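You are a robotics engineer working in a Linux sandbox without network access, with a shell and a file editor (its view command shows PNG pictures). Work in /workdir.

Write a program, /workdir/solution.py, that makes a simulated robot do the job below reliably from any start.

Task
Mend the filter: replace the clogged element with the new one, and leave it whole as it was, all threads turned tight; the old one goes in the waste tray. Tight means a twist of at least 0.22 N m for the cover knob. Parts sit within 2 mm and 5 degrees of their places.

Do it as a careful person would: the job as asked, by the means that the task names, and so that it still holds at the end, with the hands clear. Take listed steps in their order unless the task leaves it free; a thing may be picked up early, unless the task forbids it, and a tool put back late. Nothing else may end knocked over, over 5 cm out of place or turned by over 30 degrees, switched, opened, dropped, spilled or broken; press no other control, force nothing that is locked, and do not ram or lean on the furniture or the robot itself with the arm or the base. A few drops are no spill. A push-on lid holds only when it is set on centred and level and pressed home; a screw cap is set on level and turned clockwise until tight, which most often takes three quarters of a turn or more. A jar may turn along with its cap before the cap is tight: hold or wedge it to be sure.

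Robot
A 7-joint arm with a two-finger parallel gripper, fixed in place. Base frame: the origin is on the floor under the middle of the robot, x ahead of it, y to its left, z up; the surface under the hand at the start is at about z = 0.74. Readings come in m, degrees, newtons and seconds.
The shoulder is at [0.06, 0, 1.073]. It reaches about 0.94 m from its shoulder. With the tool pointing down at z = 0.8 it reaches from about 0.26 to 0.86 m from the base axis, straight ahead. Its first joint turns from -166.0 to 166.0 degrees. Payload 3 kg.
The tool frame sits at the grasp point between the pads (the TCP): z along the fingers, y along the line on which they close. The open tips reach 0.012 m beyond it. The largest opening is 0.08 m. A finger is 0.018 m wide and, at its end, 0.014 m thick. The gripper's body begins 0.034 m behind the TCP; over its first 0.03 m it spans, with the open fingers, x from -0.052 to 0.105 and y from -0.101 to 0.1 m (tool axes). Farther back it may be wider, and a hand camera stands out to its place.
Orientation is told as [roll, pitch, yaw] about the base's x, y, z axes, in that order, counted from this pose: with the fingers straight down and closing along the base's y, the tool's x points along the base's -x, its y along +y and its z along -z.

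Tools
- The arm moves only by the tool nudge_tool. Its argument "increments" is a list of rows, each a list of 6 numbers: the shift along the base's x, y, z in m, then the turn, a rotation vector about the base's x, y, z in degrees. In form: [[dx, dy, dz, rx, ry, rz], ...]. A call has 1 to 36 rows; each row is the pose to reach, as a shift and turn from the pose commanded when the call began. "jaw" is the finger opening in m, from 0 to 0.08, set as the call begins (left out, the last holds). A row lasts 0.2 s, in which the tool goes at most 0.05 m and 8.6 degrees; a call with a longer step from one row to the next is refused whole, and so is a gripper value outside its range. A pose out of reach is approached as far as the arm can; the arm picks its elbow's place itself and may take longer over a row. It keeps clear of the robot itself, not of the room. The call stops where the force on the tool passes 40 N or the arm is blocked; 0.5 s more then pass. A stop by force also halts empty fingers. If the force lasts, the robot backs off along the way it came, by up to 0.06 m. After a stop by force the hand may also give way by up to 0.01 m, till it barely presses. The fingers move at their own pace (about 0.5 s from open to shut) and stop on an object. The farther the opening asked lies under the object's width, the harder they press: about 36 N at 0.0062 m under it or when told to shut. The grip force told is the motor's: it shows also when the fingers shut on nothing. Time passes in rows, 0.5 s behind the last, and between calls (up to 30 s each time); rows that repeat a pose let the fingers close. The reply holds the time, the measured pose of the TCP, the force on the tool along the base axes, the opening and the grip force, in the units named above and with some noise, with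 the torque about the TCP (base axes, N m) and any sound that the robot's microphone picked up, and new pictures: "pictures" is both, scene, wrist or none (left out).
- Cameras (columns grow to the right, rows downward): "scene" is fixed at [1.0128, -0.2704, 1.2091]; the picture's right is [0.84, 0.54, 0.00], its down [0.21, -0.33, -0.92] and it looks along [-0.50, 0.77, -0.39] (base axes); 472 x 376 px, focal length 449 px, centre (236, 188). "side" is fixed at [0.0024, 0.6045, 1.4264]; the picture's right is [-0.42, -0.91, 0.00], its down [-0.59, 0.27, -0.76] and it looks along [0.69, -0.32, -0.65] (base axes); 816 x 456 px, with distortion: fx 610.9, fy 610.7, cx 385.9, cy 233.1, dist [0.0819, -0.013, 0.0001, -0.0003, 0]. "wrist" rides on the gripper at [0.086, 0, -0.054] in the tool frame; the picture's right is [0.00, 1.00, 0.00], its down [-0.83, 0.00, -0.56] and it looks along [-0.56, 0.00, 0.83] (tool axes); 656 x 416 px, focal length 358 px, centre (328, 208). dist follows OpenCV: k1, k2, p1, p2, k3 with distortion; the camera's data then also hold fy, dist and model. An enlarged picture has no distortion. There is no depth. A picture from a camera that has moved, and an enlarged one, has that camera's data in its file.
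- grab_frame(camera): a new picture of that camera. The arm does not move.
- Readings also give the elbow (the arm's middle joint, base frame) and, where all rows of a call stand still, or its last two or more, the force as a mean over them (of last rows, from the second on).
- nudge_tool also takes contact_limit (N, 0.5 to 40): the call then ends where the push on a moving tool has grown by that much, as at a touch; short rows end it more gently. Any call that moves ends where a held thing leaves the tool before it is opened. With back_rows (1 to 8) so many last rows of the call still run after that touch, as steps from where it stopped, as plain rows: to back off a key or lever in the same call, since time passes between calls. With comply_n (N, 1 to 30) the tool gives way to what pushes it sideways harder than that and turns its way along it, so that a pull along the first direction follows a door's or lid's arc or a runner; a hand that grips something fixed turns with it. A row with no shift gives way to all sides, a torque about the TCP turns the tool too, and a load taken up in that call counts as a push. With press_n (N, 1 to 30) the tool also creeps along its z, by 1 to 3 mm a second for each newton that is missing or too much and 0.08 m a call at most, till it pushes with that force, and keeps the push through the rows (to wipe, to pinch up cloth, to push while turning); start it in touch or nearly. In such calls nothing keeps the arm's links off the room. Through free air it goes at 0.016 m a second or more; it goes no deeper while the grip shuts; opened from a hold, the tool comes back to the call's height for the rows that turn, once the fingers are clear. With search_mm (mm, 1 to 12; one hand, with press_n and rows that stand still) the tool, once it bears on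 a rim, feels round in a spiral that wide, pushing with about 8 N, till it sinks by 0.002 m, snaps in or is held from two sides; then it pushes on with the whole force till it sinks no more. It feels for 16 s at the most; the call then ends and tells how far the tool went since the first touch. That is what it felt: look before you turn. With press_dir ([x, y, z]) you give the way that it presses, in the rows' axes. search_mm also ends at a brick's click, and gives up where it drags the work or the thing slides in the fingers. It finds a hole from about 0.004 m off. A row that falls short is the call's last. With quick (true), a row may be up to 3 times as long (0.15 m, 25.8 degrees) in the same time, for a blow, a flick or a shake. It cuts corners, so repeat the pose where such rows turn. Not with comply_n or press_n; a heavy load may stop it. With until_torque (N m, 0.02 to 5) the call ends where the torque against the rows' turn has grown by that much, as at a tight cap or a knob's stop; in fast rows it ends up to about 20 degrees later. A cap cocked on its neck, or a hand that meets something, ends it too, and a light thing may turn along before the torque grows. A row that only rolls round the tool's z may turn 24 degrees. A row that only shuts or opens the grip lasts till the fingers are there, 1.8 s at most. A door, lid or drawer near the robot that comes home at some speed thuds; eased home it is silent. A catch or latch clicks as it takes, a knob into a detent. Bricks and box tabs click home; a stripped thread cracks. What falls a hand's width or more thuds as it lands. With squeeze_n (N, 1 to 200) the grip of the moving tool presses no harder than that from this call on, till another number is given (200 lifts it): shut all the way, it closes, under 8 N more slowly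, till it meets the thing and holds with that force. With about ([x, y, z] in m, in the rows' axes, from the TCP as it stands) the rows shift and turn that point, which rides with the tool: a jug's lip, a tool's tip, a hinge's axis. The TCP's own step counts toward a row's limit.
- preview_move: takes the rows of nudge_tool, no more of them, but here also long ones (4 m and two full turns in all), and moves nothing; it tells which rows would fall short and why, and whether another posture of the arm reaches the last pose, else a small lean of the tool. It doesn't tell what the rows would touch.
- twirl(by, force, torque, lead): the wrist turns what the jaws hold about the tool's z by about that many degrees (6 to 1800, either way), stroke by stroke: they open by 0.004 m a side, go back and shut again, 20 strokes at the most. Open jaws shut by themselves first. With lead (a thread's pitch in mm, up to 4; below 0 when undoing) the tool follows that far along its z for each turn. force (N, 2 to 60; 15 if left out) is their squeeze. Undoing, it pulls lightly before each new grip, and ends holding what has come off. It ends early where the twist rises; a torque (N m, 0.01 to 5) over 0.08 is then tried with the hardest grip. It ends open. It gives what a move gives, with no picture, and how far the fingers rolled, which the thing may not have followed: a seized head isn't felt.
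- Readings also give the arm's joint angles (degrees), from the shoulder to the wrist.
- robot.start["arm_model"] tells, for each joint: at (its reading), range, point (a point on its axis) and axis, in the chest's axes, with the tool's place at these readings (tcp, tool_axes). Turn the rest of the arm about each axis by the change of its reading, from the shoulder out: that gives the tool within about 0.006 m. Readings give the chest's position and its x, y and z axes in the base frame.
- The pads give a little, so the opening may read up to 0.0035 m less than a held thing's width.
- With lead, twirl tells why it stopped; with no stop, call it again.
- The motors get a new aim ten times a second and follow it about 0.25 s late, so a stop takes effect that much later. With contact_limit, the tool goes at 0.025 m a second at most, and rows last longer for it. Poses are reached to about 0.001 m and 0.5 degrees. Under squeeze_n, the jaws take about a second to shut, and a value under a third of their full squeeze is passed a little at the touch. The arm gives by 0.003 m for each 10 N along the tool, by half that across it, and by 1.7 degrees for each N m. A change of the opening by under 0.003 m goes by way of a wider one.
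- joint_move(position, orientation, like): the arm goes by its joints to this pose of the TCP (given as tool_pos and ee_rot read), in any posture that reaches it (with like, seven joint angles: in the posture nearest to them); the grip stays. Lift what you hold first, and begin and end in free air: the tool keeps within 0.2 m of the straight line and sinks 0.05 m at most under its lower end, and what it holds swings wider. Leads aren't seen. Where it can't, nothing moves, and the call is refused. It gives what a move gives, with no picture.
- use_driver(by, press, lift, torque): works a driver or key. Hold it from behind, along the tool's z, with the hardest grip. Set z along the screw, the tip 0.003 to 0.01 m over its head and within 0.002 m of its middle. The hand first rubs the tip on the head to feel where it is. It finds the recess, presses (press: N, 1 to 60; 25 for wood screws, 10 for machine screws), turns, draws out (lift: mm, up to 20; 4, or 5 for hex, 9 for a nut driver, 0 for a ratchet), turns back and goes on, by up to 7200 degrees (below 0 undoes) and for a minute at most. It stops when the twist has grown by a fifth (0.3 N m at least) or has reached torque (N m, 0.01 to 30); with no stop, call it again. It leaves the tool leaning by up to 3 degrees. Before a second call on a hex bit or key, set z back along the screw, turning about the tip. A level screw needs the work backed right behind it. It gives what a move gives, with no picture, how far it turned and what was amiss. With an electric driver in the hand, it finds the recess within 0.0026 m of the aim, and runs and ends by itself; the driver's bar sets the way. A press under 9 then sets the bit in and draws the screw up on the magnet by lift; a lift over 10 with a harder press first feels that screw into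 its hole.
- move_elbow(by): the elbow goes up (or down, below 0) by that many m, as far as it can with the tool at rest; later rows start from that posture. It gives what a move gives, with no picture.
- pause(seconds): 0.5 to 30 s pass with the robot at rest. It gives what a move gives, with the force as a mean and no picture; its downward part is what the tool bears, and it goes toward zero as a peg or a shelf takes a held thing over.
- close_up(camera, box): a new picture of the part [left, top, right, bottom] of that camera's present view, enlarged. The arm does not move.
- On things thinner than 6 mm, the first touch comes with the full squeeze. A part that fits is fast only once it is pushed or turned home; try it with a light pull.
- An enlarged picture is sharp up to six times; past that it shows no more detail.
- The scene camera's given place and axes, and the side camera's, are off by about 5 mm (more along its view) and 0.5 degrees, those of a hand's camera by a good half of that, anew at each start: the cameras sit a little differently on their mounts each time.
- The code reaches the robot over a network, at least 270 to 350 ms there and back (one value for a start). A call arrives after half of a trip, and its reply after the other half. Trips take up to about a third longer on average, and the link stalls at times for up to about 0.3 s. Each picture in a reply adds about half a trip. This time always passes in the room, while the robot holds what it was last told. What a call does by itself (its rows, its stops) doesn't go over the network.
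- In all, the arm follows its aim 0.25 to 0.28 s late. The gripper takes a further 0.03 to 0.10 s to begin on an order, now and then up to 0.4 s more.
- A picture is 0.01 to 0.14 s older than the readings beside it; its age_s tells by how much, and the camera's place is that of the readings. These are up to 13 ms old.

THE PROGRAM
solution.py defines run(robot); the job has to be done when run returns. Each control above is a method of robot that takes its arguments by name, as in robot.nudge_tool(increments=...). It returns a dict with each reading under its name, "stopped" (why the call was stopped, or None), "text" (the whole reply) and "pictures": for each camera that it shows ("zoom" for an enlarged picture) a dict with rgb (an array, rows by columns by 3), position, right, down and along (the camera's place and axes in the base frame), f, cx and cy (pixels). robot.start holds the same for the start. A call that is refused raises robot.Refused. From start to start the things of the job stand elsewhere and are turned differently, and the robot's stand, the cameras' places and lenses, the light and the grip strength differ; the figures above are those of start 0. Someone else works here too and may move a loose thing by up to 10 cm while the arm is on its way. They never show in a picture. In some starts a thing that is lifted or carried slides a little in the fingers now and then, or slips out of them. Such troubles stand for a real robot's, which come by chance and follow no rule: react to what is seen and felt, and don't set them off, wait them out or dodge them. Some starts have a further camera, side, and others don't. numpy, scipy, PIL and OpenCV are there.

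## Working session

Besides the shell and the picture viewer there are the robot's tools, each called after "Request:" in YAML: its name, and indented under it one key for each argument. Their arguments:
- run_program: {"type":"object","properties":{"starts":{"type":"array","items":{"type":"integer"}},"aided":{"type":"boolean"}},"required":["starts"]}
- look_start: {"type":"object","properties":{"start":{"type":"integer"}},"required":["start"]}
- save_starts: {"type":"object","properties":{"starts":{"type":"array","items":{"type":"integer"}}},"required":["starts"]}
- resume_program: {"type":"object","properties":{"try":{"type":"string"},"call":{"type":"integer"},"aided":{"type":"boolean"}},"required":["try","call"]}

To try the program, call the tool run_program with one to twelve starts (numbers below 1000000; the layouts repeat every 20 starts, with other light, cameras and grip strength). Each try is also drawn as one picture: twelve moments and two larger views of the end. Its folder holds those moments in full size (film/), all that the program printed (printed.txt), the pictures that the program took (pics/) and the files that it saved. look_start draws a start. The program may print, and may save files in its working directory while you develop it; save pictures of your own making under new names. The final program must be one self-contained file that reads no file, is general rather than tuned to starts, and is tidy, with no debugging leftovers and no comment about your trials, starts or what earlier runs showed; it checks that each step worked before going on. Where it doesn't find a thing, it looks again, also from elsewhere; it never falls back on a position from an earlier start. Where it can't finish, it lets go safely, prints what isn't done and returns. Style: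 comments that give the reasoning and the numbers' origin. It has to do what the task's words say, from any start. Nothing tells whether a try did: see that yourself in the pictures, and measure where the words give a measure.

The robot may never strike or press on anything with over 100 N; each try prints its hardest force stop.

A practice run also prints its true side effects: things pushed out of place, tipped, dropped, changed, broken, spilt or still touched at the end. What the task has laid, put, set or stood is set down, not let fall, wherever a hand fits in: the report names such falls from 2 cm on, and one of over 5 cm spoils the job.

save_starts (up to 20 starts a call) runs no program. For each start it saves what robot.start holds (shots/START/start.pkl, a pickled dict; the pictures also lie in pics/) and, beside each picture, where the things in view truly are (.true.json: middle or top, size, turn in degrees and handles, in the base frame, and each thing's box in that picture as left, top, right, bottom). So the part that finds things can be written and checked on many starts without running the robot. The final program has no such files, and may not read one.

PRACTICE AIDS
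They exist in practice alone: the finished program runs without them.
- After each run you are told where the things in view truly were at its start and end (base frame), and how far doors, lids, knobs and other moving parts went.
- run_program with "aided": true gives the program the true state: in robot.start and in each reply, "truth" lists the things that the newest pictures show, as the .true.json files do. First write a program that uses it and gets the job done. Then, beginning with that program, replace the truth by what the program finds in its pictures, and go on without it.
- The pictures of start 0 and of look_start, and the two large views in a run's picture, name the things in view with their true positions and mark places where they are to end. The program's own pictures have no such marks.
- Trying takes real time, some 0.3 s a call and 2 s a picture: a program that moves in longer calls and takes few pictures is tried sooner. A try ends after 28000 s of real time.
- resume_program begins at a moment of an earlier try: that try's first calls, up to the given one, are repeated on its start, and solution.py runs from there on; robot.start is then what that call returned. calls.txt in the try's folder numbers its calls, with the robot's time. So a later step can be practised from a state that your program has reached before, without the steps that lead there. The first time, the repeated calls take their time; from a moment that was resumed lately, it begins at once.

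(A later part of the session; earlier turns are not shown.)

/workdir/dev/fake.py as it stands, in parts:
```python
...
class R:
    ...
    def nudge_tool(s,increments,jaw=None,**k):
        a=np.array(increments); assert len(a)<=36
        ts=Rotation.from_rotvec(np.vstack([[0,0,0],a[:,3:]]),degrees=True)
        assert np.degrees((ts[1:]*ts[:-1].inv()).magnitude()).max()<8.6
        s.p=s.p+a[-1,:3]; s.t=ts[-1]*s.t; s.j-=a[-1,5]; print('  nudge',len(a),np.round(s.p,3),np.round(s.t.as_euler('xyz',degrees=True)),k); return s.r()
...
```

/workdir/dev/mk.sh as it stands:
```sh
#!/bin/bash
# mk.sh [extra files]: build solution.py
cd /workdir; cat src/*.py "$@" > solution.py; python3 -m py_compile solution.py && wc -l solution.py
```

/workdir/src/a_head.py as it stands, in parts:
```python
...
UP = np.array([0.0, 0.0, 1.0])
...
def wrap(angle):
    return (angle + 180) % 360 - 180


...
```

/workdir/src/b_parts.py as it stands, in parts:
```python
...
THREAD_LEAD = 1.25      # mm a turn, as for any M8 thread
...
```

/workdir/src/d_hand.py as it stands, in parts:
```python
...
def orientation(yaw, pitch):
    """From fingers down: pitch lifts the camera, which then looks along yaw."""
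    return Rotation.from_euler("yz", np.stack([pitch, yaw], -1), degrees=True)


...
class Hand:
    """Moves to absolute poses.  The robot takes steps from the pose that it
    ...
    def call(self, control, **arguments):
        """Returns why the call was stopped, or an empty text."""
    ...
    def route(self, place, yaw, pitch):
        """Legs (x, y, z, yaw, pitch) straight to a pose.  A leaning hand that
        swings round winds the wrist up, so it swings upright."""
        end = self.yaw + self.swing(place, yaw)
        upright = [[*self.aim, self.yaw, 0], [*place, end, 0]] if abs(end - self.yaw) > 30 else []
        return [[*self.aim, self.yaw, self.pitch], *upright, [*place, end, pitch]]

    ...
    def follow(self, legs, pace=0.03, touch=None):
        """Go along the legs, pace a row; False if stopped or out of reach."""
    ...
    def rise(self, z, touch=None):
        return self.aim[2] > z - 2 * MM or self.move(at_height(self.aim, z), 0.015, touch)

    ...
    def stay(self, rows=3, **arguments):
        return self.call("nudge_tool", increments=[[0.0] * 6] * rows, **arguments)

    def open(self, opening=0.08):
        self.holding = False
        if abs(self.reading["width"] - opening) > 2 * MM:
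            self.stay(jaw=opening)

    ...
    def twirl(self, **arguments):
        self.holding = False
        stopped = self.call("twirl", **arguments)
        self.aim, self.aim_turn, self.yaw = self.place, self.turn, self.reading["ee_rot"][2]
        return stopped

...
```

```bash
cd /workdir; cut -c1-430 runs/022_start1/printed.txt
```

```text
dict_keys(['stopped', 'text', 'taken', 'truth', 'pictures']) dict_keys(['stopped', 'text', 'every row is in reach', 'truth', 'pictures'])
held ([0.144, -0.01, 0.016], [0.034, 0.031, 0.025], 0.1, 31.0, 0.0358) [-90.0]
ccw 0 ([0.012, -0.016, 0.01], [0.053, 0.028, 0.023], 2.0, 30.4, 0.0358) [-88.0]
ccw 1 ([-0.008, -0.008, -0.025], [0.016, 0.021, 0.019], 3.9, 31.1, 0.0358) [-86.0]
ccw 2 ([-0.024, -0.01, -0.025], [0.023, 0.025, 0.024], 5.8, 31.2, 0.0358) [-84.0]
ccw 3 ([-0.027, -0.006, -0.021], [0.021, 0.024, 0.027], 7.9, 30.9, 0.0358) [-82.0]
ccw 4 ([-0.003, 0.012, -0.02], [0.018, 0.024, 0.016], 12.9, 30.9, 0.0358) [-77.0]
ccw 5 ([-0.022, -0.01, -0.002], [0.02, 0.021, 0.021], 17.9, 30.2, 0.0358) [-72.0]
ccw 6 ([-0.033, -0.018, 0.002], [0.021, 0.025, 0.015], 22.7, 30.5, 0.0358) [-67.0]
ccw 7 ([-0.078, -0.035, 0.0], [0.032, 0.032, 0.02], 27.8, 30.9, 0.0358) [-62.0]
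ccw 8 ([-0.119, -0.057, 0.004], [0.032, 0.036, 0.024], 33.2, 30.6, 0.0358) [-57.0]
ccw 9 ([-0.023, -0.021, -0.011], [0.016, 0.024, 0.019], 37.9, 31.0, 0.0358) [-52.0]
ccw 10 ([0.006, 0.02, -0.007], [0.017, 0.021, 0.019], 43.0, 30.5, 0.0358) [-47.0]
ccw 11 ([-0.086, -0.112, -0.006], [0.034, 0.032, 0.024], 47.9, 30.8, 0.0358) [-42.0]
ccw 12 ([-0.075, -0.155, -0.016], [0.027, 0.028, 0.014], 53.1, 30.9, 0.0358) [-37.0]
ccw 13 ([-0.012, -0.026, -0.02], [0.018, 0.014, 0.019], 58.0, 30.9, 0.0358) [-32.0]
cw 0 ([-0.002, -0.009, 0.012], [0.022, 0.02, 0.023], 54.1, 31.3, 0.0358) [-36.0]
cw 1 ([-0.007, -0.016, -0.002], [0.017, 0.025, 0.017], 50.3, 30.8, 0.0358) [-40.0]
cw 2 ([-0.005, -0.018, 0.01], [0.016, 0.023, 0.019], 46.4, 30.6, 0.0358) [-44.0]
cw 3 ([0.0, -0.001, 0.009], [0.022, 0.017, 0.02], 42.1, 31.0, 0.0358) [-48.0]
cw 4 ([-0.005, -0.01, 0.002], [0.022, 0.018, 0.022], 38.0, 31.2, 0.0358) [-52.0]
cw 5 ([-0.014, -0.008, 0.009], [0.01, 0.019, 0.015], 34.2, 30.9, 0.0358) [-56.0]
cw 6 ([-0.022, -0.01, 0.018], [0.018, 0.019, 0.019], 30.4, 31.5, 0.0358) [-60.0]
cw 7 ([0.007, 0.013, 0.005], [0.023, 0.012, 0.022], 26.2, 29.9, 0.0358) [-64.0]
cw 8 ([-0.004, 0.002, 0.01], [0.019, 0.016, 0.023], 22.3, 30.6, 0.0358) [-68.0]
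cw 9 ([-0.025, -0.013, -0.001], [0.02, 0.02, 0.021], 18.1, 31.0, 0.0358) [-72.0]
cw 10 ([0.002, 0.006, -0.018], [0.021, 0.022, 0.02], 14.1, 30.7, 0.0358) [-76.0]
cw 11 ([-0.094, -0.029, -0.004], [0.055, 0.028, 0.033], 10.2, 30.9, 0.0358) [-80.0]
cw 12 ([-0.175, 0.01, 0.034], [0.027, 0.029, 0.026], 6.3, 30.6, 0.0358) [-84.0]
cw 13 ([-0.086, 0.001, 0.027], [0.022, 0.027, 0.021], 2.2, 31.4, 0.0358) [-88.0]
cw 14 ([0.0, 0.028, 0.022], [0.077, 0.078, 0.041], -1.8, 30.5, 0.0358) [-92.0]
cw 15 ([0.048, -0.018, 0.021], [0.199, 0.179, 0.055], -6.0, 31.0, 0.0358) [-96.0]
cw 16 ([-0.042, 0.088, 0.044], [0.198, 0.186, 0.06], -10.0, 31.2, 0.0358) [-100.0]
cw 17 ([0.034, -0.027, 0.007], [0.18, 0.218, 0.082], -13.7, 31.3, 0.0358) [-103.0]
```

```bash
cd /workdir; cat > dev/torque.py <<'E'

def run(robot):
    hand = Hand(robot)
    def turn():
        r = robot.grab_frame(camera='scene')
        return [t['yaw'] for t in r['truth'] if 'knob' in t['name']]
    def tz(n=16):
        rs = [robot.pause(seconds=0.5) for _ in range(n)]
        z = np.array([r['ft_torque'] for r in rs])
        return np.round(z.mean(0)[2], 3).tolist(), np.round(z.std(0), 2).tolist(), rs[-1]['ee_rot'][2], rs[-1]['gripper_force'], rs[-1]['width']
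    def roll(by, step, **k):
        n = math.ceil(abs(by) / step)
        r = robot.nudge_tool(increments=[[0, 0, 0, 0, 0, by * (i + 1) / n] for i in range(n)], **k)
        return r['stopped'], r['tool_pos'], r['ee_rot'], r['wrist_force'], [l for l in r['text'].split('\n') if 'hear' in l]
    def shut(f): robot.nudge_tool(increments=[[0]*6]*5, jaw=0, squeeze_n=f)
    def opn(): robot.nudge_tool(increments=[[0]*6]*3, jaw=0.05)
    for f, step in ((20, 4), (20, 22), (30, 4), (30, 8), (30, 22), (30, 22), (30, 22), (30, 22), (30, 22)):
        opn(); roll(90, 22) if (f, step) != (20, 4) else roll(45, 22); shut(f)
        print(f, step, roll(-90, step), turn())
    for k in range(16):
        roll(-2, 2)
        print('cw', k, tz(), turn())
    for k in range(12):
        roll(4, 2)
        print('ccw', k, tz(), turn())
    hand.open()
E
dev/mk.sh dev/torque.py
```

```text
1295 solution.py
```

Request:
resume_program:
  try: "016_start1"
  call: 32
  aided: true

```text
start 1: the program ran to its end; ended at 801 s after 550 calls; force stops 3, the hardest at 40 N; side effects: none; picture: runs/023_start1/film.png
truly, at the start (base frame, m): new element middle [0.473, 0.144, 0.763], turned -168.0 degrees; filter cover middle [0.59, -0.05, 0.794], turned -90.0 degrees; cover knob middle [0.59, -0.05, 0.833], turned -90.0 degrees; waste tray inside top [0.578, -0.281, 0.744], turned -87.0 degrees; filter leaflet middle [0.841, 0.063, 0.873], turned -99.0 degrees
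truly, at the end (base frame, m): new element middle [0.473, 0.144, 0.763], turned -168.0 degrees; filter cover middle [0.59, -0.05, 0.794], turned -90.0 degrees; cover knob middle [0.59, -0.05, 0.833], turned -81.0 degrees; waste tray inside top [0.578, -0.281, 0.744], turned -87.0 degrees; waste tray middle [0.578, -0.281, 0.755], turned -87.0 degrees; filter leaflet middle [0.841, 0.063, 0.873], turned -99.0 degrees
ed its limit at 40 N (the readings are from after the stop); the commanded pose is now the measured one', [0.59, -0.0499, 0.8402], [-0.2, -0.1, 12.8], [-0.4, -1.0, -0.6], []) [-126.0]
30 22 (None, [0.5897, -0.05, 0.84], [-0.1, -0.2, 13.1], [-0.1, -1.9, 0.1], []) [-128.0]
30 22 ('stopped in row 4: the force on the tool passed its limit at 40 N (the readings are from after the stop); the commanded pose is now the measured one', [0.5901, -0.0499, 0.8404], [0.1, -0.2, 63.9], [0.0, -2.4, 0.4], []) [-128.0]
30 22 ('stopped in row 5: the force on the tool passed its limit at 40 N (the readings are from after the stop); the commanded pose is now the measured one', [0.5899, -0.0504, 0.8403], [0.2, -0.1, 67.7], [-3.4, 0.4, 2.1], []) [-130.0]
cw 0 (-0.024, [0.16, 0.47, 0.15], 65.7, 30.7, 0.0343) [-130.0]
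cw 1 (0.221, [0.31, 0.38, 0.19], 64.0, 30.7, 0.0346) [-130.0]
cw 2 (0.278, [0.28, 0.32, 0.16], 62.1, 31.2, 0.0346) [-130.0]
cw 3 (0.229, [0.32, 0.36, 0.13], 60.1, 30.6, 0.0349) [-131.0]
cw 4 (0.197, [0.34, 0.37, 0.12], 58.0, 30.7, 0.0348) [-131.0]
cw 5 (0.123, [0.32, 0.35, 0.15], 56.1, 31.4, 0.0354) [-131.0]
cw 6 (0.143, [0.29, 0.37, 0.15], 54.0, 30.7, 0.0356) [-132.0]
cw 7 (0.108, [0.27, 0.32, 0.17], 51.8, 31.1, 0.0356) [-132.0]
cw 8 (0.102, [0.31, 0.35, 0.13], 49.8, 31.0, 0.0357) [-132.0]
cw 9 (0.019, [0.32, 0.38, 0.11], 47.8, 31.3, 0.0357) [-132.0]
cw 10 (-0.041, [0.26, 0.37, 0.16], 45.7, 30.8, 0.0357) [-132.0]
cw 11 (-0.101, [0.3, 0.38, 0.12], 43.6, 30.6, 0.0355) [-132.0]
cw 12 (-0.095, [0.27, 0.34, 0.16], 41.6, 31.6, 0.0354) [-131.0]
cw 13 (-0.139, [0.3, 0.38, 0.16], 39.4, 30.8, 0.0352) [-130.0]
cw 14 (-0.19, [0.3, 0.35, 0.13], 37.6, 31.2, 0.0346) [-129.0]
cw 15 (0.178, [0.37, 0.29, 0.15], 36.0, 31.1, 0.0347) [-129.0]
ccw 0 (-0.159, [0.29, 0.41, 0.17], 39.3, 31.0, 0.0346) [-126.0]
ccw 1 (-0.164, [0.3, 0.33, 0.2], 43.5, 31.3, 0.0344) [-122.0]
ccw 2 (-0.113, [0.31, 0.33, 0.17], 47.7, 31.5, 0.0347) [-118.0]
ccw 3 (-0.064, [0.34, 0.26, 0.15], 51.7, 30.7, 0.0347) [-114.0]
ccw 4 (-0.127, [0.24, 0.31, 0.15], 55.7, 31.0, 0.0347) [-109.0]
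ccw 5 (-0.046, [0.26, 0.35, 0.16], 59.6, 31.2, 0.0347) [-105.0]
ccw 6 (-0.015, [0.19, 0.19, 0.09], 63.7, 31.2, 0.0347) [-101.0]
ccw 7 (-0.031, [0.2, 0.22, 0.07], 67.8, 30.3, 0.0347) [-97.0]
ccw 8 (-0.011, [0.13, 0.17, 0.07], 71.6, 31.2, 0.0347) [-93.0]
ccw 9 (0.008, [0.07, 0.09, 0.04], 75.8, 31.5, 0.0347) [-89.0]
ccw 10 (-0.027, [0.1, 0.07, 0.05], 79.8, 31.0, 0.0347) [-85.0]
ccw 11 (0.019, [0.1, 0.08, 0.04], 83.8, 30.5, 0.0347) [-81.0]
```

```bash
cd /workdir; cut -c1-430 runs/023_start1/printed.txt
```

```text
20 4 (None, [0.5914, -0.0514, 0.8406], [0.0, -0.1, -44.5], [-2.2, -2.6, 1.5], []) [-112.0]
20 22 (None, [0.5908, -0.0508, 0.8406], [0.0, -0.1, -44.5], [-1.3, 0.1, -0.2], []) [-119.0]
30 4 (None, [0.5911, -0.0511, 0.8404], [0.0, 0.0, -44.9], [0.5, -3.8, 0.0], []) [-121.0]
30 8 (None, [0.5914, -0.0514, 0.8411], [0.2, -0.1, -44.8], [2.0, -1.8, -0.1], []) [-122.0]
30 22 (None, [0.5903, -0.0503, 0.8404], [-0.1, 0.0, -44.6], [-1.2, 1.5, -0.2], []) [-126.0]
30 22 ('stopped in row 4: the force on the tool passed its limit at 40 N (the readings are from after the stop); the commanded pose is now the measured one', [0.59, -0.0499, 0.8402], [-0.2, -0.1, 12.8], [-0.4, -1.0, -0.6], []) [-126.0]
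30 22 (None, [0.5897, -0.05, 0.84], [-0.1, -0.2, 13.1], [-0.1, -1.9, 0.1], []) [-128.0]
30 22 ('stopped in row 4: the force on the tool passed its limit at 40 N (the readings are from after the stop); the commanded pose is now the measured one', [0.5901, -0.0499, 0.8404], [0.1, -0.2, 63.9], [0.0, -2.4, 0.4], []) [-128.0]
30 22 ('stopped in row 5: the force on the tool passed its limit at 40 N (the readings are from after the stop); the commanded pose is now the measured one', [0.5899, -0.0504, 0.8403], [0.2, -0.1, 67.7], [-3.4, 0.4, 2.1], []) [-130.0]
cw 0 (-0.024, [0.16, 0.47, 0.15], 65.7, 30.7, 0.0343) [-130.0]
cw 1 (0.221, [0.31, 0.38, 0.19], 64.0, 30.7, 0.0346) [-130.0]
cw 2 (0.278, [0.28, 0.32, 0.16], 62.1, 31.2, 0.0346) [-130.0]
cw 3 (0.229, [0.32, 0.36, 0.13], 60.1, 30.6, 0.0349) [-131.0]
cw 4 (0.197, [0.34, 0.37, 0.12], 58.0, 30.7, 0.0348) [-131.0]
cw 5 (0.123, [0.32, 0.35, 0.15], 56.1, 31.4, 0.0354) [-131.0]
cw 6 (0.143, [0.29, 0.37, 0.15], 54.0, 30.7, 0.0356) [-132.0]
cw 7 (0.108, [0.27, 0.32, 0.17], 51.8, 31.1, 0.0356) [-132.0]
cw 8 (0.102, [0.31, 0.35, 0.13], 49.8, 31.0, 0.0357) [-132.0]
cw 9 (0.019, [0.32, 0.38, 0.11], 47.8, 31.3, 0.0357) [-132.0]
cw 10 (-0.041, [0.26, 0.37, 0.16], 45.7, 30.8, 0.0357) [-132.0]
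cw 11 (-0.101, [0.3, 0.38, 0.12], 43.6, 30.6, 0.0355) [-132.0]
cw 12 (-0.095, [0.27, 0.34, 0.16], 41.6, 31.6, 0.0354) [-131.0]
cw 13 (-0.139, [0.3, 0.38, 0.16], 39.4, 30.8, 0.0352) [-130.0]
cw 14 (-0.19, [0.3, 0.35, 0.13], 37.6, 31.2, 0.0346) [-129.0]
cw 15 (0.178, [0.37, 0.29, 0.15], 36.0, 31.1, 0.0347) [-129.0]
ccw 0 (-0.159, [0.29, 0.41, 0.17], 39.3, 31.0, 0.0346) [-126.0]
ccw 1 (-0.164, [0.3, 0.33, 0.2], 43.5, 31.3, 0.0344) [-122.0]
ccw 2 (-0.113, [0.31, 0.33, 0.17], 47.7, 31.5, 0.0347) [-118.0]
ccw 3 (-0.064, [0.34, 0.26, 0.15], 51.7, 30.7, 0.0347) [-114.0]
ccw 4 (-0.127, [0.24, 0.31, 0.15], 55.7, 31.0, 0.0347) [-109.0]
ccw 5 (-0.046, [0.26, 0.35, 0.16], 59.6, 31.2, 0.0347) [-105.0]
ccw 6 (-0.015, [0.19, 0.19, 0.09], 63.7, 31.2, 0.0347) [-101.0]
ccw 7 (-0.031, [0.2, 0.22, 0.07], 67.8, 30.3, 0.0347) [-97.0]
ccw 8 (-0.011, [0.13, 0.17, 0.07], 71.6, 31.2, 0.0347) [-93.0]
ccw 9 (0.008, [0.07, 0.09, 0.04], 75.8, 31.5, 0.0347) [-89.0]
ccw 10 (-0.027, [0.1, 0.07, 0.05], 79.8, 31.0, 0.0347) [-85.0]
ccw 11 (0.019, [0.1, 0.08, 0.04], 83.8, 30.5, 0.0347) [-81.0]
```

```bash
cd /workdir; cat > solution.py <<'E'
def run(robot):
    robot.nudge_tool(increments=[[0]*6]*6, jaw=0)
    print('grip', [robot.pause(seconds=0.5)['gripper_force'] for _ in range(3)], [k for k in robot.start if k not in ('pictures','truth')])
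    robot.nudge_tool(increments=[[0]*6]*3, jaw=0.08)
E
```

```text
(no output)
```

Request:
run_program:
  starts: [0,2,3,4,5,6,7,8,9,10,11,12]
  aided: true

```text
start 0: the program ran to its end; ended at 8 s after 5 calls; force stops 0; side effects: none; picture: runs/024_start0/film.png
truly, at the start (base frame, m): new element middle [0.515, 0.569, 0.763], turned -135.0 degrees; filter cover middle [0.559, 0.417, 0.794], turned -45.0 degrees; cover knob middle [0.559, 0.417, 0.833], turned -45.0 degrees; waste tray inside top [0.696, 0.263, 0.744], turned -63.0 degrees
truly, at the end (base frame, m): new element middle [0.515, 0.569, 0.763], turned -135.0 degrees; filter cover middle [0.559, 0.417, 0.794], turned -45.0 degrees; cover knob middle [0.559, 0.417, 0.833], turned -45.0 degrees; waste tray inside top [0.696, 0.263, 0.744], turned -63.0 degrees
grip [18.1, 17.6, 18.0] ['stopped', 'text', 'clock', 'tool_pos', 'ee_rot', 'wrist_force', 'ft_torque', 'width', 'gripper_force', 'joint angles', 'elbow', 'chest position', 'chest axes', 'arm_model']

start 2: the program ran to its end; ended at 9 s after 5 calls; force stops 0; side effects: none; picture: runs/024_start2/film.png
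truly, at the start (base frame, m): new element middle [0.166, 0.555, 0.763], turned 87.0 degrees; filter cover middle [0.488, 0.417, 0.794], turned -45.0 degrees; cover knob middle [0.488, 0.417, 0.833], turned -45.0 degrees; waste tray inside top [0.661, 0.2, 0.744], turned -61.0 degrees
truly, at the end (base frame, m): new element middle [0.166, 0.555, 0.763], turned 87.0 degrees; filter cover middle [0.488, 0.417, 0.794], turned -45.0 degrees; cover knob middle [0.488, 0.417, 0.833], turned -45.0 degrees; waste tray inside top [0.661, 0.2, 0.744], turned -61.0 degrees
grip [28.6, 28.8, 28.2] ['stopped', 'text', 'clock', 'tool_pos', 'ee_rot', 'wrist_force', 'ft_torque', 'width', 'gripper_force', 'joint angles', 'elbow', 'chest position', 'chest axes', 'arm_model']

start 3: the program ran to its end; ended at 9 s after 5 calls; force stops 0; side effects: none; picture: runs/024_start3/film.png
truly, at the start (base frame, m): new element middle [0.574, 0.167, 0.763], turned 96.0 degrees; filter cover middle [0.59, -0.05, 0.794], turned -90.0 degrees; cover knob middle [0.59, -0.05, 0.833], turned -90.0 degrees; waste tray inside top [0.66, -0.381, 0.744], turned -59.0 degrees
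truly, at the end (base frame, m): new element middle [0.574, 0.167, 0.763], turned 96.0 degrees; filter cover middle [0.59, -0.05, 0.794], turned -90.0 degrees; cover knob middle [0.59, -0.05, 0.833], turned -90.0 degrees; waste tray inside top [0.66, -0.381, 0.744], turned -59.0 degrees
grip [23.6, 23.9, 23.5] ['stopped', 'text', 'clock', 'tool_pos', 'ee_rot', 'wrist_force', 'ft_torque', 'width', 'gripper_force', 'joint angles', 'elbow', 'chest position', 'chest axes', 'arm_model']

start 4: the program ran to its end; ended at 8 s after 5 calls; force stops 0; side effects: none; picture: runs/024_start4/film.png
truly, at the start (base frame, m): new element middle [0.686, 0.411, 0.763], turned -90.0 degrees; filter cover middle [0.594, 0.311, 0.794], turned -45.0 degrees; cover knob middle [0.594, 0.311, 0.833], turned -45.0 degrees; waste tray inside top [0.866, 0.067, 0.744], turned -52.0 degrees
truly, at the end (base frame, m): new element middle [0.686, 0.411, 0.763], turned -90.0 degrees; filter cover middle [0.594, 0.311, 0.794], turned -45.0 degrees; cover knob middle [0.594, 0.311, 0.833], turned -45.0 degrees; waste tray inside top [0.866, 0.067, 0.744], turned -52.0 degrees
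grip [24.1, 23.4, 23.2] ['stopped', 'text', 'clock', 'tool_pos', 'ee_rot', 'wrist_force', 'ft_torque', 'width', 'gripper_force', 'joint angles', 'elbow', 'chest position', 'chest axes', 'arm_model']

start 5: the program ran to its end; ended at 9 s after 5 calls; force stops 0; side effects: none; picture: runs/024_start5/film.png
truly, at the start (base frame, m): new element middle [0.484, 0.207, 0.763], turned 63.0 degrees; filter cover middle [0.59, -0.15, 0.794], turned -90.0 degrees; cover knob middle [0.59, -0.15, 0.833], turned -90.0 degrees; waste tray inside top [0.521, -0.424, 0.744], turned -90.0 degrees
truly, at the end (base frame, m): new element middle [0.484, 0.207, 0.763], turned 63.0 degrees; filter cover middle [0.59, -0.15, 0.794], turned -90.0 degrees; cover knob middle [0.59, -0.15, 0.833], turned -90.0 degrees; waste tray inside top [0.521, -0.424, 0.744], turned -90.0 degrees
grip [28.3, 28.5, 27.9] ['stopped', 'text', 'clock', 'tool_pos', 'ee_rot', 'wrist_force', 'ft_torque', 'width', 'gripper_force', 'joint angles', 'elbow', 'chest position', 'chest axes', 'arm_model']

start 6: the program ran to its end; ended at 9 s after 5 calls; force stops 0; side effects: none; picture: runs/024_start6/film.png
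truly, at the start (base frame, m): new element middle [0.706, 0.005, 0.763], turned 54.0 degrees; filter cover middle [0.59, -0.15, 0.794], turned -90.0 degrees; cover knob middle [0.59, -0.15, 0.833], turned -90.0 degrees; waste tray inside top [0.544, -0.357, 0.744], turned -64.0 degrees; waste tray middle [0.544, -0.357, 0.755], turned -64.0 degrees
truly, at the end (base frame, m): new element middle [0.706, 0.005, 0.763], turned 54.0 degrees; filter cover middle [0.59, -0.15, 0.794], turned -90.0 degrees; cover knob middle [0.59, -0.15, 0.833], turned -90.0 degrees; waste tray inside top [0.544, -0.357, 0.744], turned -64.0 degrees; waste tray middle [0.544, -0.357, 0.755], turned -64.0 degrees
grip [30.6, 30.2, 30.3] ['stopped', 'text', 'clock', 'tool_pos', 'ee_rot', 'wrist_force', 'ft_torque', 'width', 'gripper_force', 'joint angles', 'elbow', 'chest position', 'chest axes', 'arm_model']

start 7: the program ran to its end; ended at 9 s after 5 calls; force stops 0; side effects: none; picture: runs/024_start7/film.png
truly, at the start (base frame, m): new element middle [0.598, 0.082, 0.763], turned 167.0 degrees; filter cover middle [0.59, -0.1, 0.794], turned -90.0 degrees; cover knob middle [0.59, -0.1, 0.833], turned -90.0 degrees; waste tray inside top [0.591, -0.32, 0.744], turned -121.0 degrees; waste tray middle [0.591, -0.32, 0.755], turned -121.0 degrees
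truly, at the end (base frame, m): new element middle [0.598, 0.082, 0.763], turned 167.0 degrees; filter cover middle [0.59, -0.1, 0.794], turned -90.0 degrees; cover knob middle [0.59, -0.1, 0.833], turned -90.0 degrees; waste tray inside top [0.591, -0.32, 0.744], turned -121.0 degrees; waste tray middle [0.591, -0.32, 0.755], turned -121.0 degrees
grip [21.3, 21.3, 21.8] ['stopped', 'text', 'clock', 'tool_pos', 'ee_rot', 'wrist_force', 'ft_torque', 'width', 'gripper_force', 'joint angles', 'elbow', 'chest position', 'chest axes', 'arm_model']

start 8: the program ran to its end; ended at 8 s after 5 calls; force stops 0; side effects: none; picture: runs/024_start8/film.png
truly, at the start (base frame, m): new element middle [0.718, 0.352, 0.763], turned 90.0 degrees; filter cover middle [0.59, 0.0, 0.794], turned -90.0 degrees; cover knob middle [0.59, 0.0, 0.833], turned -90.0 degrees; waste tray inside top [0.547, -0.326, 0.744], turned -104.0 degrees; waste tray middle [0.547, -0.326, 0.755], turned -104.0 degrees
truly, at the end (base frame, m): new element middle [0.718, 0.352, 0.763], turned 90.0 degrees; filter cover middle [0.59, 0.0, 0.794], turned -90.0 degrees; cover knob middle [0.59, 0.0, 0.833], turned -90.0 degrees; waste tray inside top [0.547, -0.326, 0.744], turned -104.0 degrees; waste tray middle [0.547, -0.326, 0.755], turned -104.0 degrees
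grip [32.6, 33.0, 32.6] ['stopped', 'text', 'clock', 'tool_pos', 'ee_rot', 'wrist_force', 'ft_torque', 'width', 'gripper_force', 'joint angles', 'elbow', 'chest position', 'chest axes', 'arm_model']

start 9: the program ran to its end; ended at 9 s after 5 calls; force stops 0; side effects: none; picture: runs/024_start9/film.png
truly, at the start (base frame, m): new element middle [0.589, -0.021, 0.763], turned 63.0 degrees; filter cover middle [0.59, -0.2, 0.794], turned -90.0 degrees; cover knob middle [0.59, -0.2, 0.833], turned -90.0 degrees; waste tray inside top [0.62, -0.444, 0.744], turned -102.0 degrees; waste tray middle [0.62, -0.444, 0.755], turned -102.0 degrees
truly, at the end (base frame, m): new element middle [0.589, -0.021, 0.763], turned 63.0 degrees; filter cover middle [0.59, -0.2, 0.794], turned -90.0 degrees; cover knob middle [0.59, -0.2, 0.833], turned -90.0 degrees; waste tray inside top [0.62, -0.444, 0.744], turned -102.0 degrees; waste tray middle [0.62, -0.444, 0.755], turned -102.0 degrees
grip [22.7, 22.4, 22.7] ['stopped', 'text', 'clock', 'tool_pos', 'ee_rot', 'wrist_force', 'ft_torque', 'width', 'gripper_force', 'joint angles', 'elbow', 'chest position', 'chest axes', 'arm_model']

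start 10: the program ran to its end; ended at 8 s after 5 calls; force stops 0; side effects: none; picture: runs/024_start10/film.png
truly, at the start (base frame, m): new element middle [0.39, 0.612, 0.763], turned 103.0 degrees; filter cover middle [0.488, 0.488, 0.794], turned -45.0 degrees; cover knob middle [0.488, 0.488, 0.833], turned -45.0 degrees; waste tray inside top [0.655, 0.227, 0.744], turned -47.0 degrees
truly, at the end (base frame, m): new element middle [0.39, 0.612, 0.763], turned 103.0 degrees; filter cover middle [0.488, 0.488, 0.794], turned -45.0 degrees; cover knob middle [0.488, 0.488, 0.833], turned -45.0 degrees; waste tray inside top [0.655, 0.227, 0.744], turned -47.0 degrees
grip [32.2, 32.4, 32.9] ['stopped', 'text', 'clock', 'tool_pos', 'ee_rot', 'wrist_force', 'ft_torque', 'width', 'gripper_force', 'joint angles', 'elbow', 'chest position', 'chest axes', 'arm_model']

start 11: the program ran to its end; ended at 8 s after 5 calls; force stops 0; side effects: none; picture: runs/024_start11/film.png
truly, at the start (base frame, m): new element middle [0.329, 0.589, 0.763], turned 75.0 degrees; filter cover middle [0.488, 0.417, 0.794], turned -45.0 degrees; cover knob middle [0.488, 0.417, 0.833], turned -45.0 degrees; waste tray inside top [0.818, 0.319, 0.744], turned -50.0 degrees; filter leaflet middle [0.604, 0.67, 0.873], turned -52.0 degrees
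truly, at the end (base frame, m): new element middle [0.329, 0.589, 0.763], turned 75.0 degrees; filter cover middle [0.488, 0.417, 0.794], turned -45.0 degrees; cover knob middle [0.488, 0.417, 0.833], turned -45.0 degrees; waste tray inside top [0.818, 0.319, 0.744], turned -50.0 degrees; filter leaflet middle [0.604, 0.67, 0.873], turned -52.0 degrees
grip [29.7, 29.6, 29.2] ['stopped', 'text', 'clock', 'tool_pos', 'ee_rot', 'wrist_force', 'ft_torque', 'width', 'gripper_force', 'joint angles', 'elbow', 'chest position', 'chest axes', 'arm_model']

start 12: the program ran to its end; ended at 8 s after 5 calls; force stops 0; side effects: none; picture: runs/024_start12/film.png
truly, at the start (base frame, m): new element middle [0.598, 0.194, 0.763], turned -99.0 degrees; filter cover middle [0.59, -0.05, 0.794], turned -90.0 degrees; cover knob middle [0.59, -0.05, 0.833], turned -90.0 degrees; waste tray inside top [0.751, -0.347, 0.744], turned -112.0 degrees
truly, at the end (base frame, m): new element middle [0.598, 0.194, 0.763], turned -99.0 degrees; filter cover middle [0.59, -0.05, 0.794], turned -90.0 degrees; cover knob middle [0.59, -0.05, 0.833], turned -90.0 degrees; waste tray inside top [0.751, -0.347, 0.744], turned -112.0 degrees
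grip [26.4, 26.4, 26.2] ['stopped', 'text', 'clock', 'tool_pos', 'ee_rot', 'wrist_force', 'ft_torque', 'width', 'gripper_force', 'joint angles', 'elbow', 'chest position', 'chest axes', 'arm_model']
```

Request:
run_program:
  starts: [13,14,15,16,17,18,19,26,35,37,41,42]
  aided: true

```text
start 13: the program ran to its end; ended at 9 s after 5 calls; force stops 0; side effects: none; picture: runs/025_start13/film.png
truly, at the start (base frame, m): new element middle [0.041, 0.622, 0.763], turned -176.0 degrees; filter cover middle [0.2, 0.59, 0.794], turned 0.0 degrees; cover knob middle [0.2, 0.59, 0.833], turned 0.0 degrees; waste tray inside top [0.505, 0.595, 0.744], turned 32.0 degrees
truly, at the end (base frame, m): new element middle [0.041, 0.622, 0.763], turned -176.0 degrees; filter cover middle [0.2, 0.59, 0.794], turned 0.0 degrees; cover knob middle [0.2, 0.59, 0.833], turned 0.0 degrees; waste tray inside top [0.505, 0.595, 0.744], turned 32.0 degrees
grip [26.1, 26.0, 26.8] ['stopped', 'text', 'clock', 'tool_pos', 'ee_rot', 'wrist_force', 'ft_torque', 'width', 'gripper_force', 'joint angles', 'elbow', 'chest position', 'chest axes', 'arm_model']

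start 14: the program ran to its end; ended at 8 s after 5 calls; force stops 0; side effects: none; picture: runs/025_start14/film.png
truly, at the start (base frame, m): new element middle [0.184, 0.673, 0.763], turned 27.0 degrees; filter cover middle [0.452, 0.453, 0.794], turned -45.0 degrees; cover knob middle [0.452, 0.453, 0.833], turned -45.0 degrees; waste tray inside top [0.585, 0.232, 0.744], turned -17.0 degrees; waste tray middle [0.585, 0.232, 0.755], turned -17.0 degrees
truly, at the end (base frame, m): new element middle [0.184, 0.673, 0.763], turned 27.0 degrees; filter cover middle [0.452, 0.453, 0.794], turned -45.0 degrees; cover knob middle [0.452, 0.453, 0.833], turned -45.0 degrees; waste tray inside top [0.585, 0.232, 0.744], turned -17.0 degrees; waste tray middle [0.585, 0.232, 0.755], turned -17.0 degrees
grip [26.8, 27.3, 27.1] ['stopped', 'text', 'clock', 'tool_pos', 'ee_rot', 'wrist_force', 'ft_torque', 'width', 'gripper_force', 'joint angles', 'elbow', 'chest position', 'chest axes', 'arm_model']

start 15: the program ran to its end; ended at 8 s after 5 calls; force stops 0; side effects: none; picture: runs/025_start15/film.png
truly, at the start (base frame, m): new element middle [0.472, 0.41, 0.763], turned 32.0 degrees; filter cover middle [0.594, 0.453, 0.794], turned -45.0 degrees; cover knob middle [0.594, 0.453, 0.833], turned -45.0 degrees; waste tray inside top [0.826, 0.173, 0.744], turned -51.0 degrees
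truly, at the end (base frame, m): new element middle [0.472, 0.41, 0.763], turned 32.0 degrees; filter cover middle [0.594, 0.453, 0.794], turned -45.0 degrees; cover knob middle [0.594, 0.453, 0.833], turned -45.0 degrees; waste tray inside top [0.826, 0.173, 0.744], turned -51.0 degrees
grip [24.0, 24.4, 24.2] ['stopped', 'text', 'clock', 'tool_pos', 'ee_rot', 'wrist_force', 'ft_torque', 'width', 'gripper_force', 'joint angles', 'elbow', 'chest position', 'chest axes', 'arm_model']

start 16: the program ran to its end; ended at 9 s after 5 calls; force stops 0; side effects: none; picture: runs/025_start16/film.png
truly, at the start (base frame, m): new element middle [0.053, 0.659, 0.763], turned 175.0 degrees; filter cover middle [0.2, 0.64, 0.794], turned 0.0 degrees; cover knob middle [0.2, 0.64, 0.833], turned 0.0 degrees; waste tray inside top [0.476, 0.64, 0.744], turned -13.0 degrees
truly, at the end (base frame, m): new element middle [0.053, 0.659, 0.763], turned 175.0 degrees; filter cover middle [0.2, 0.64, 0.794], turned 0.0 degrees; cover knob middle [0.2, 0.64, 0.833], turned 0.0 degrees; waste tray inside top [0.476, 0.64, 0.744], turned -13.0 degrees
grip [21.6, 21.6, 22.3] ['stopped', 'text', 'clock', 'tool_pos', 'ee_rot', 'wrist_force', 'ft_torque', 'width', 'gripper_force', 'joint angles', 'elbow', 'chest position', 'chest axes', 'arm_model']

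start 17: the program ran to its end; ended at 8 s after 5 calls; force stops 0; side effects: none; picture: runs/025_start17/film.png
truly, at the start (base frame, m): new element middle [0.536, 0.654, 0.763], turned 8.0 degrees; filter cover middle [0.488, 0.488, 0.794], turned -45.0 degrees; cover knob middle [0.488, 0.488, 0.833], turned -45.0 degrees; waste tray inside top [0.715, 0.337, 0.744], turned -69.0 degrees
truly, at the end (base frame, m): new element middle [0.536, 0.654, 0.763], turned 8.0 degrees; filter cover middle [0.488, 0.488, 0.794], turned -45.0 degrees; cover knob middle [0.488, 0.488, 0.833], turned -45.0 degrees; waste tray inside top [0.715, 0.337, 0.744], turned -69.0 degrees
grip [24.4, 24.8, 24.9] ['stopped', 'text', 'clock', 'tool_pos', 'ee_rot', 'wrist_force', 'ft_torque', 'width', 'gripper_force', 'joint angles', 'elbow', 'chest position', 'chest axes', 'arm_model']

start 18: the program ran to its end; ended at 8 s after 5 calls; force stops 0; side effects: none; picture: runs/025_start18/film.png
truly, at the start (base frame, m): new element middle [0.462, 0.591, 0.763], turned -82.0 degrees; filter cover middle [0.523, 0.382, 0.794], turned -45.0 degrees; cover knob middle [0.523, 0.382, 0.833], turned -45.0 degrees; waste tray inside top [0.78, 0.126, 0.744], turned -19.0 degrees
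truly, at the end (base frame, m): new element middle [0.462, 0.591, 0.763], turned -82.0 degrees; filter cover middle [0.523, 0.382, 0.794], turned -45.0 degrees; cover knob middle [0.523, 0.382, 0.833], turned -45.0 degrees; waste tray inside top [0.78, 0.126, 0.744], turned -19.0 degrees
grip [30.7, 30.0, 30.5] ['stopped', 'text', 'clock', 'tool_pos', 'ee_rot', 'wrist_force', 'ft_torque', 'width', 'gripper_force', 'joint angles', 'elbow', 'chest position', 'chest axes', 'arm_model']

start 19: the program ran to its end; ended at 9 s after 5 calls; force stops 0; side effects: none; picture: runs/025_start19/film.png
truly, at the start (base frame, m): new element middle [0.598, 0.224, 0.763], turned 1.0 degrees; filter cover middle [0.59, -0.05, 0.794], turned -90.0 degrees; cover knob middle [0.59, -0.05, 0.833], turned -90.0 degrees; waste tray inside top [0.637, -0.292, 0.744], turned -58.0 degrees; waste tray middle [0.637, -0.292, 0.755], turned -58.0 degrees
truly, at the end (base frame, m): new element middle [0.598, 0.224, 0.763], turned 1.0 degrees; filter cover middle [0.59, -0.05, 0.794], turned -90.0 degrees; cover knob middle [0.59, -0.05, 0.833], turned -90.0 degrees; waste tray inside top [0.637, -0.292, 0.744], turned -58.0 degrees; waste tray middle [0.637, -0.292, 0.755], turned -58.0 degrees
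grip [22.5, 22.7, 22.8] ['stopped', 'text', 'clock', 'tool_pos', 'ee_rot', 'wrist_force', 'ft_torque', 'width', 'gripper_force', 'joint angles', 'elbow', 'chest position', 'chest axes', 'arm_model']

start 26: the program ran to its end; ended at 9 s after 5 calls; force stops 0; side effects: none; picture: runs/025_start26/film.png
truly, at the start (base frame, m): new element middle [0.706, 0.005, 0.763], turned 54.0 degrees; filter cover middle [0.59, -0.15, 0.794], turned -90.0 degrees; cover knob middle [0.59, -0.15, 0.833], turned -90.0 degrees; waste tray inside top [0.544, -0.356, 0.744], turned -64.0 degrees; waste tray middle [0.544, -0.356, 0.755], turned -64.0 degrees
truly, at the end (base frame, m): new element middle [0.706, 0.005, 0.763], turned 54.0 degrees; filter cover middle [0.59, -0.15, 0.794], turned -90.0 degrees; cover knob middle [0.59, -0.15, 0.833], turned -90.0 degrees; waste tray inside top [0.544, -0.356, 0.744], turned -64.0 degrees; waste tray middle [0.544, -0.356, 0.755], turned -64.0 degrees
grip [30.4, 30.6, 30.3] ['stopped', 'text', 'clock', 'tool_pos', 'ee_rot', 'wrist_force', 'ft_torque', 'width', 'gripper_force', 'joint angles', 'elbow', 'chest position', 'chest axes', 'arm_model']

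start 35: the program ran to its end; ended at 8 s after 5 calls; force stops 0; side effects: none; picture: runs/025_start35/film.png
truly, at the start (base frame, m): new element middle [0.472, 0.41, 0.763], turned 32.0 degrees; filter cover middle [0.594, 0.453, 0.794], turned -45.0 degrees; cover knob middle [0.594, 0.453, 0.833], turned -45.0 degrees; waste tray inside top [0.826, 0.173, 0.744], turned -51.0 degrees
truly, at the end (base frame, m): new element middle [0.472, 0.41, 0.763], turned 32.0 degrees; filter cover middle [0.594, 0.453, 0.794], turned -45.0 degrees; cover knob middle [0.594, 0.453, 0.833], turned -45.0 degrees; waste tray inside top [0.826, 0.173, 0.744], turned -51.0 degrees
grip [25.3, 25.6, 25.4] ['stopped', 'text', 'clock', 'tool_pos', 'ee_rot', 'wrist_force', 'ft_torque', 'width', 'gripper_force', 'joint angles', 'elbow', 'chest position', 'chest axes', 'arm_model']

start 37: the program ran to its end; ended at 8 s after 5 calls; force stops 0; side effects: none; picture: runs/025_start37/film.png
truly, at the start (base frame, m): new element middle [0.537, 0.654, 0.763], turned 8.0 degrees; filter cover middle [0.488, 0.488, 0.794], turned -45.0 degrees; cover knob middle [0.488, 0.488, 0.833], turned -45.0 degrees; waste tray inside top [0.715, 0.336, 0.744], turned -69.0 degrees
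truly, at the end (base frame, m): new element middle [0.537, 0.654, 0.763], turned 8.0 degrees; filter cover middle [0.488, 0.488, 0.794], turned -45.0 degrees; cover knob middle [0.488, 0.488, 0.833], turned -45.0 degrees; waste tray inside top [0.715, 0.336, 0.744], turned -69.0 degrees
grip [25.8, 25.7, 25.7] ['stopped', 'text', 'clock', 'tool_pos', 'ee_rot', 'wrist_force', 'ft_torque', 'width', 'gripper_force', 'joint angles', 'elbow', 'chest position', 'chest axes', 'arm_model']

start 41: the program ran to its end; ended at 8 s after 5 calls; force stops 0; side effects: none; picture: runs/025_start41/film.png
truly, at the start (base frame, m): new element middle [0.473, 0.144, 0.763], turned -168.0 degrees; filter cover middle [0.59, -0.05, 0.794], turned -90.0 degrees; cover knob middle [0.59, -0.05, 0.833], turned -90.0 degrees; waste tray inside top [0.578, -0.281, 0.744], turned -87.0 degrees; waste tray middle [0.578, -0.281, 0.755], turned -87.0 degrees
truly, at the end (base frame, m): new element middle [0.473, 0.144, 0.763], turned -168.0 degrees; filter cover middle [0.59, -0.05, 0.794], turned -90.0 degrees; cover knob middle [0.59, -0.05, 0.833], turned -90.0 degrees; waste tray inside top [0.578, -0.281, 0.744], turned -87.0 degrees; waste tray middle [0.578, -0.281, 0.755], turned -87.0 degrees
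grip [23.6, 23.4, 23.3] ['stopped', 'text', 'clock', 'tool_pos', 'ee_rot', 'wrist_force', 'ft_torque', 'width', 'gripper_force', 'joint angles', 'elbow', 'chest position', 'chest axes', 'arm_model']

start 42: the program ran to its end; ended at 8 s after 5 calls; force stops 0; side effects: none; picture: runs/025_start42/film.png
truly, at the start (base frame, m): new element middle [0.166, 0.555, 0.763], turned 87.0 degrees; filter cover middle [0.488, 0.417, 0.794], turned -45.0 degrees; cover knob middle [0.488, 0.417, 0.833], turned -45.0 degrees; waste tray inside top [0.661, 0.2, 0.744], turned -61.0 degrees
truly, at the end (base frame, m): new element middle [0.166, 0.555, 0.763], turned 87.0 degrees; filter cover middle [0.488, 0.417, 0.794], turned -45.0 degrees; cover knob middle [0.488, 0.417, 0.833], turned -45.0 degrees; waste tray inside top [0.661, 0.2, 0.744], turned -61.0 degrees
grip [26.8, 26.7, 27.3] ['stopped', 'text', 'clock', 'tool_pos', 'ee_rot', 'wrist_force', 'ft_torque', 'width', 'gripper_force', 'joint angles', 'elbow', 'chest position', 'chest axes', 'arm_model']
```

```bash
cd /workdir; cat > dev/torque.py <<'E'

def run(robot):
    hand = Hand(robot)
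    out = open('log.txt', 'w')
    def P(*a): print(*a, file=out, flush=True)
    def knob():
        for cam in ('scene', 'wrist'):
            t = [t for t in robot.grab_frame(camera=cam)['truth'] if 'knob' in t['name']]
            if t: return t[0]
    t = knob(); c = np.array(t['centre']); y0 = t['yaw']; facing = y0 + 90
    def past(): return round(wrap(y0 - knob()['yaw']))
    def tz(n):
        z = []
        for _ in range(n):
            hand.call('pause', seconds=0.5); z.append(hand.reading['ft_torque'][2])
        return round(float(np.mean(z)), 2)
    def roll(by, step):
        n = math.ceil(abs(by) / step)
        hand.yaw += by; hand.aim_turn = orientation(hand.yaw, 0)
        s = hand.call('nudge_tool', increments=[[0, 0, 0, 0, 0, by * (i + 1) / n] for i in range(n)])
        return s[:50], [l for l in hand.reading['text'].split('\n') if 'hear' in l]
    def at(yaw):
        hand.open(0.056)
        hand.follow([[*(c + UP * 0.006), hand.yaw + wrap(yaw - hand.yaw), 0]], 0.01)
        hand.follow([[*(c + UP * 0.006), hand.yaw, 0]], 0.01)
    hand.follow(hand.route(c + UP * 0.1, facing, 0)); at(facing)
    hand.shut(0.0364); hand.holding = False; roll(70, 8); at(facing)
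    P('twirl', hand.twirl(by=1800, force=20, lead=THREAD_LEAD, torque=0.35), past())
    for k in range(4):
        at(facing + 45)
        hand.stay(5, jaw=0, squeeze_n=200); f = hand.reading['gripper_force']
        P('roll', f, roll(-90, 22), past())
    scan = []
    for k in range(11):
        roll(-3, 3); scan.append((tz(12), round(hand.reading['width'] * 1000, 1)))
    P(scan, past())
    hand.open(); hand.rise(1.0)
E
dev/mk.sh dev/torque.py
```

```text
1306 solution.py
```

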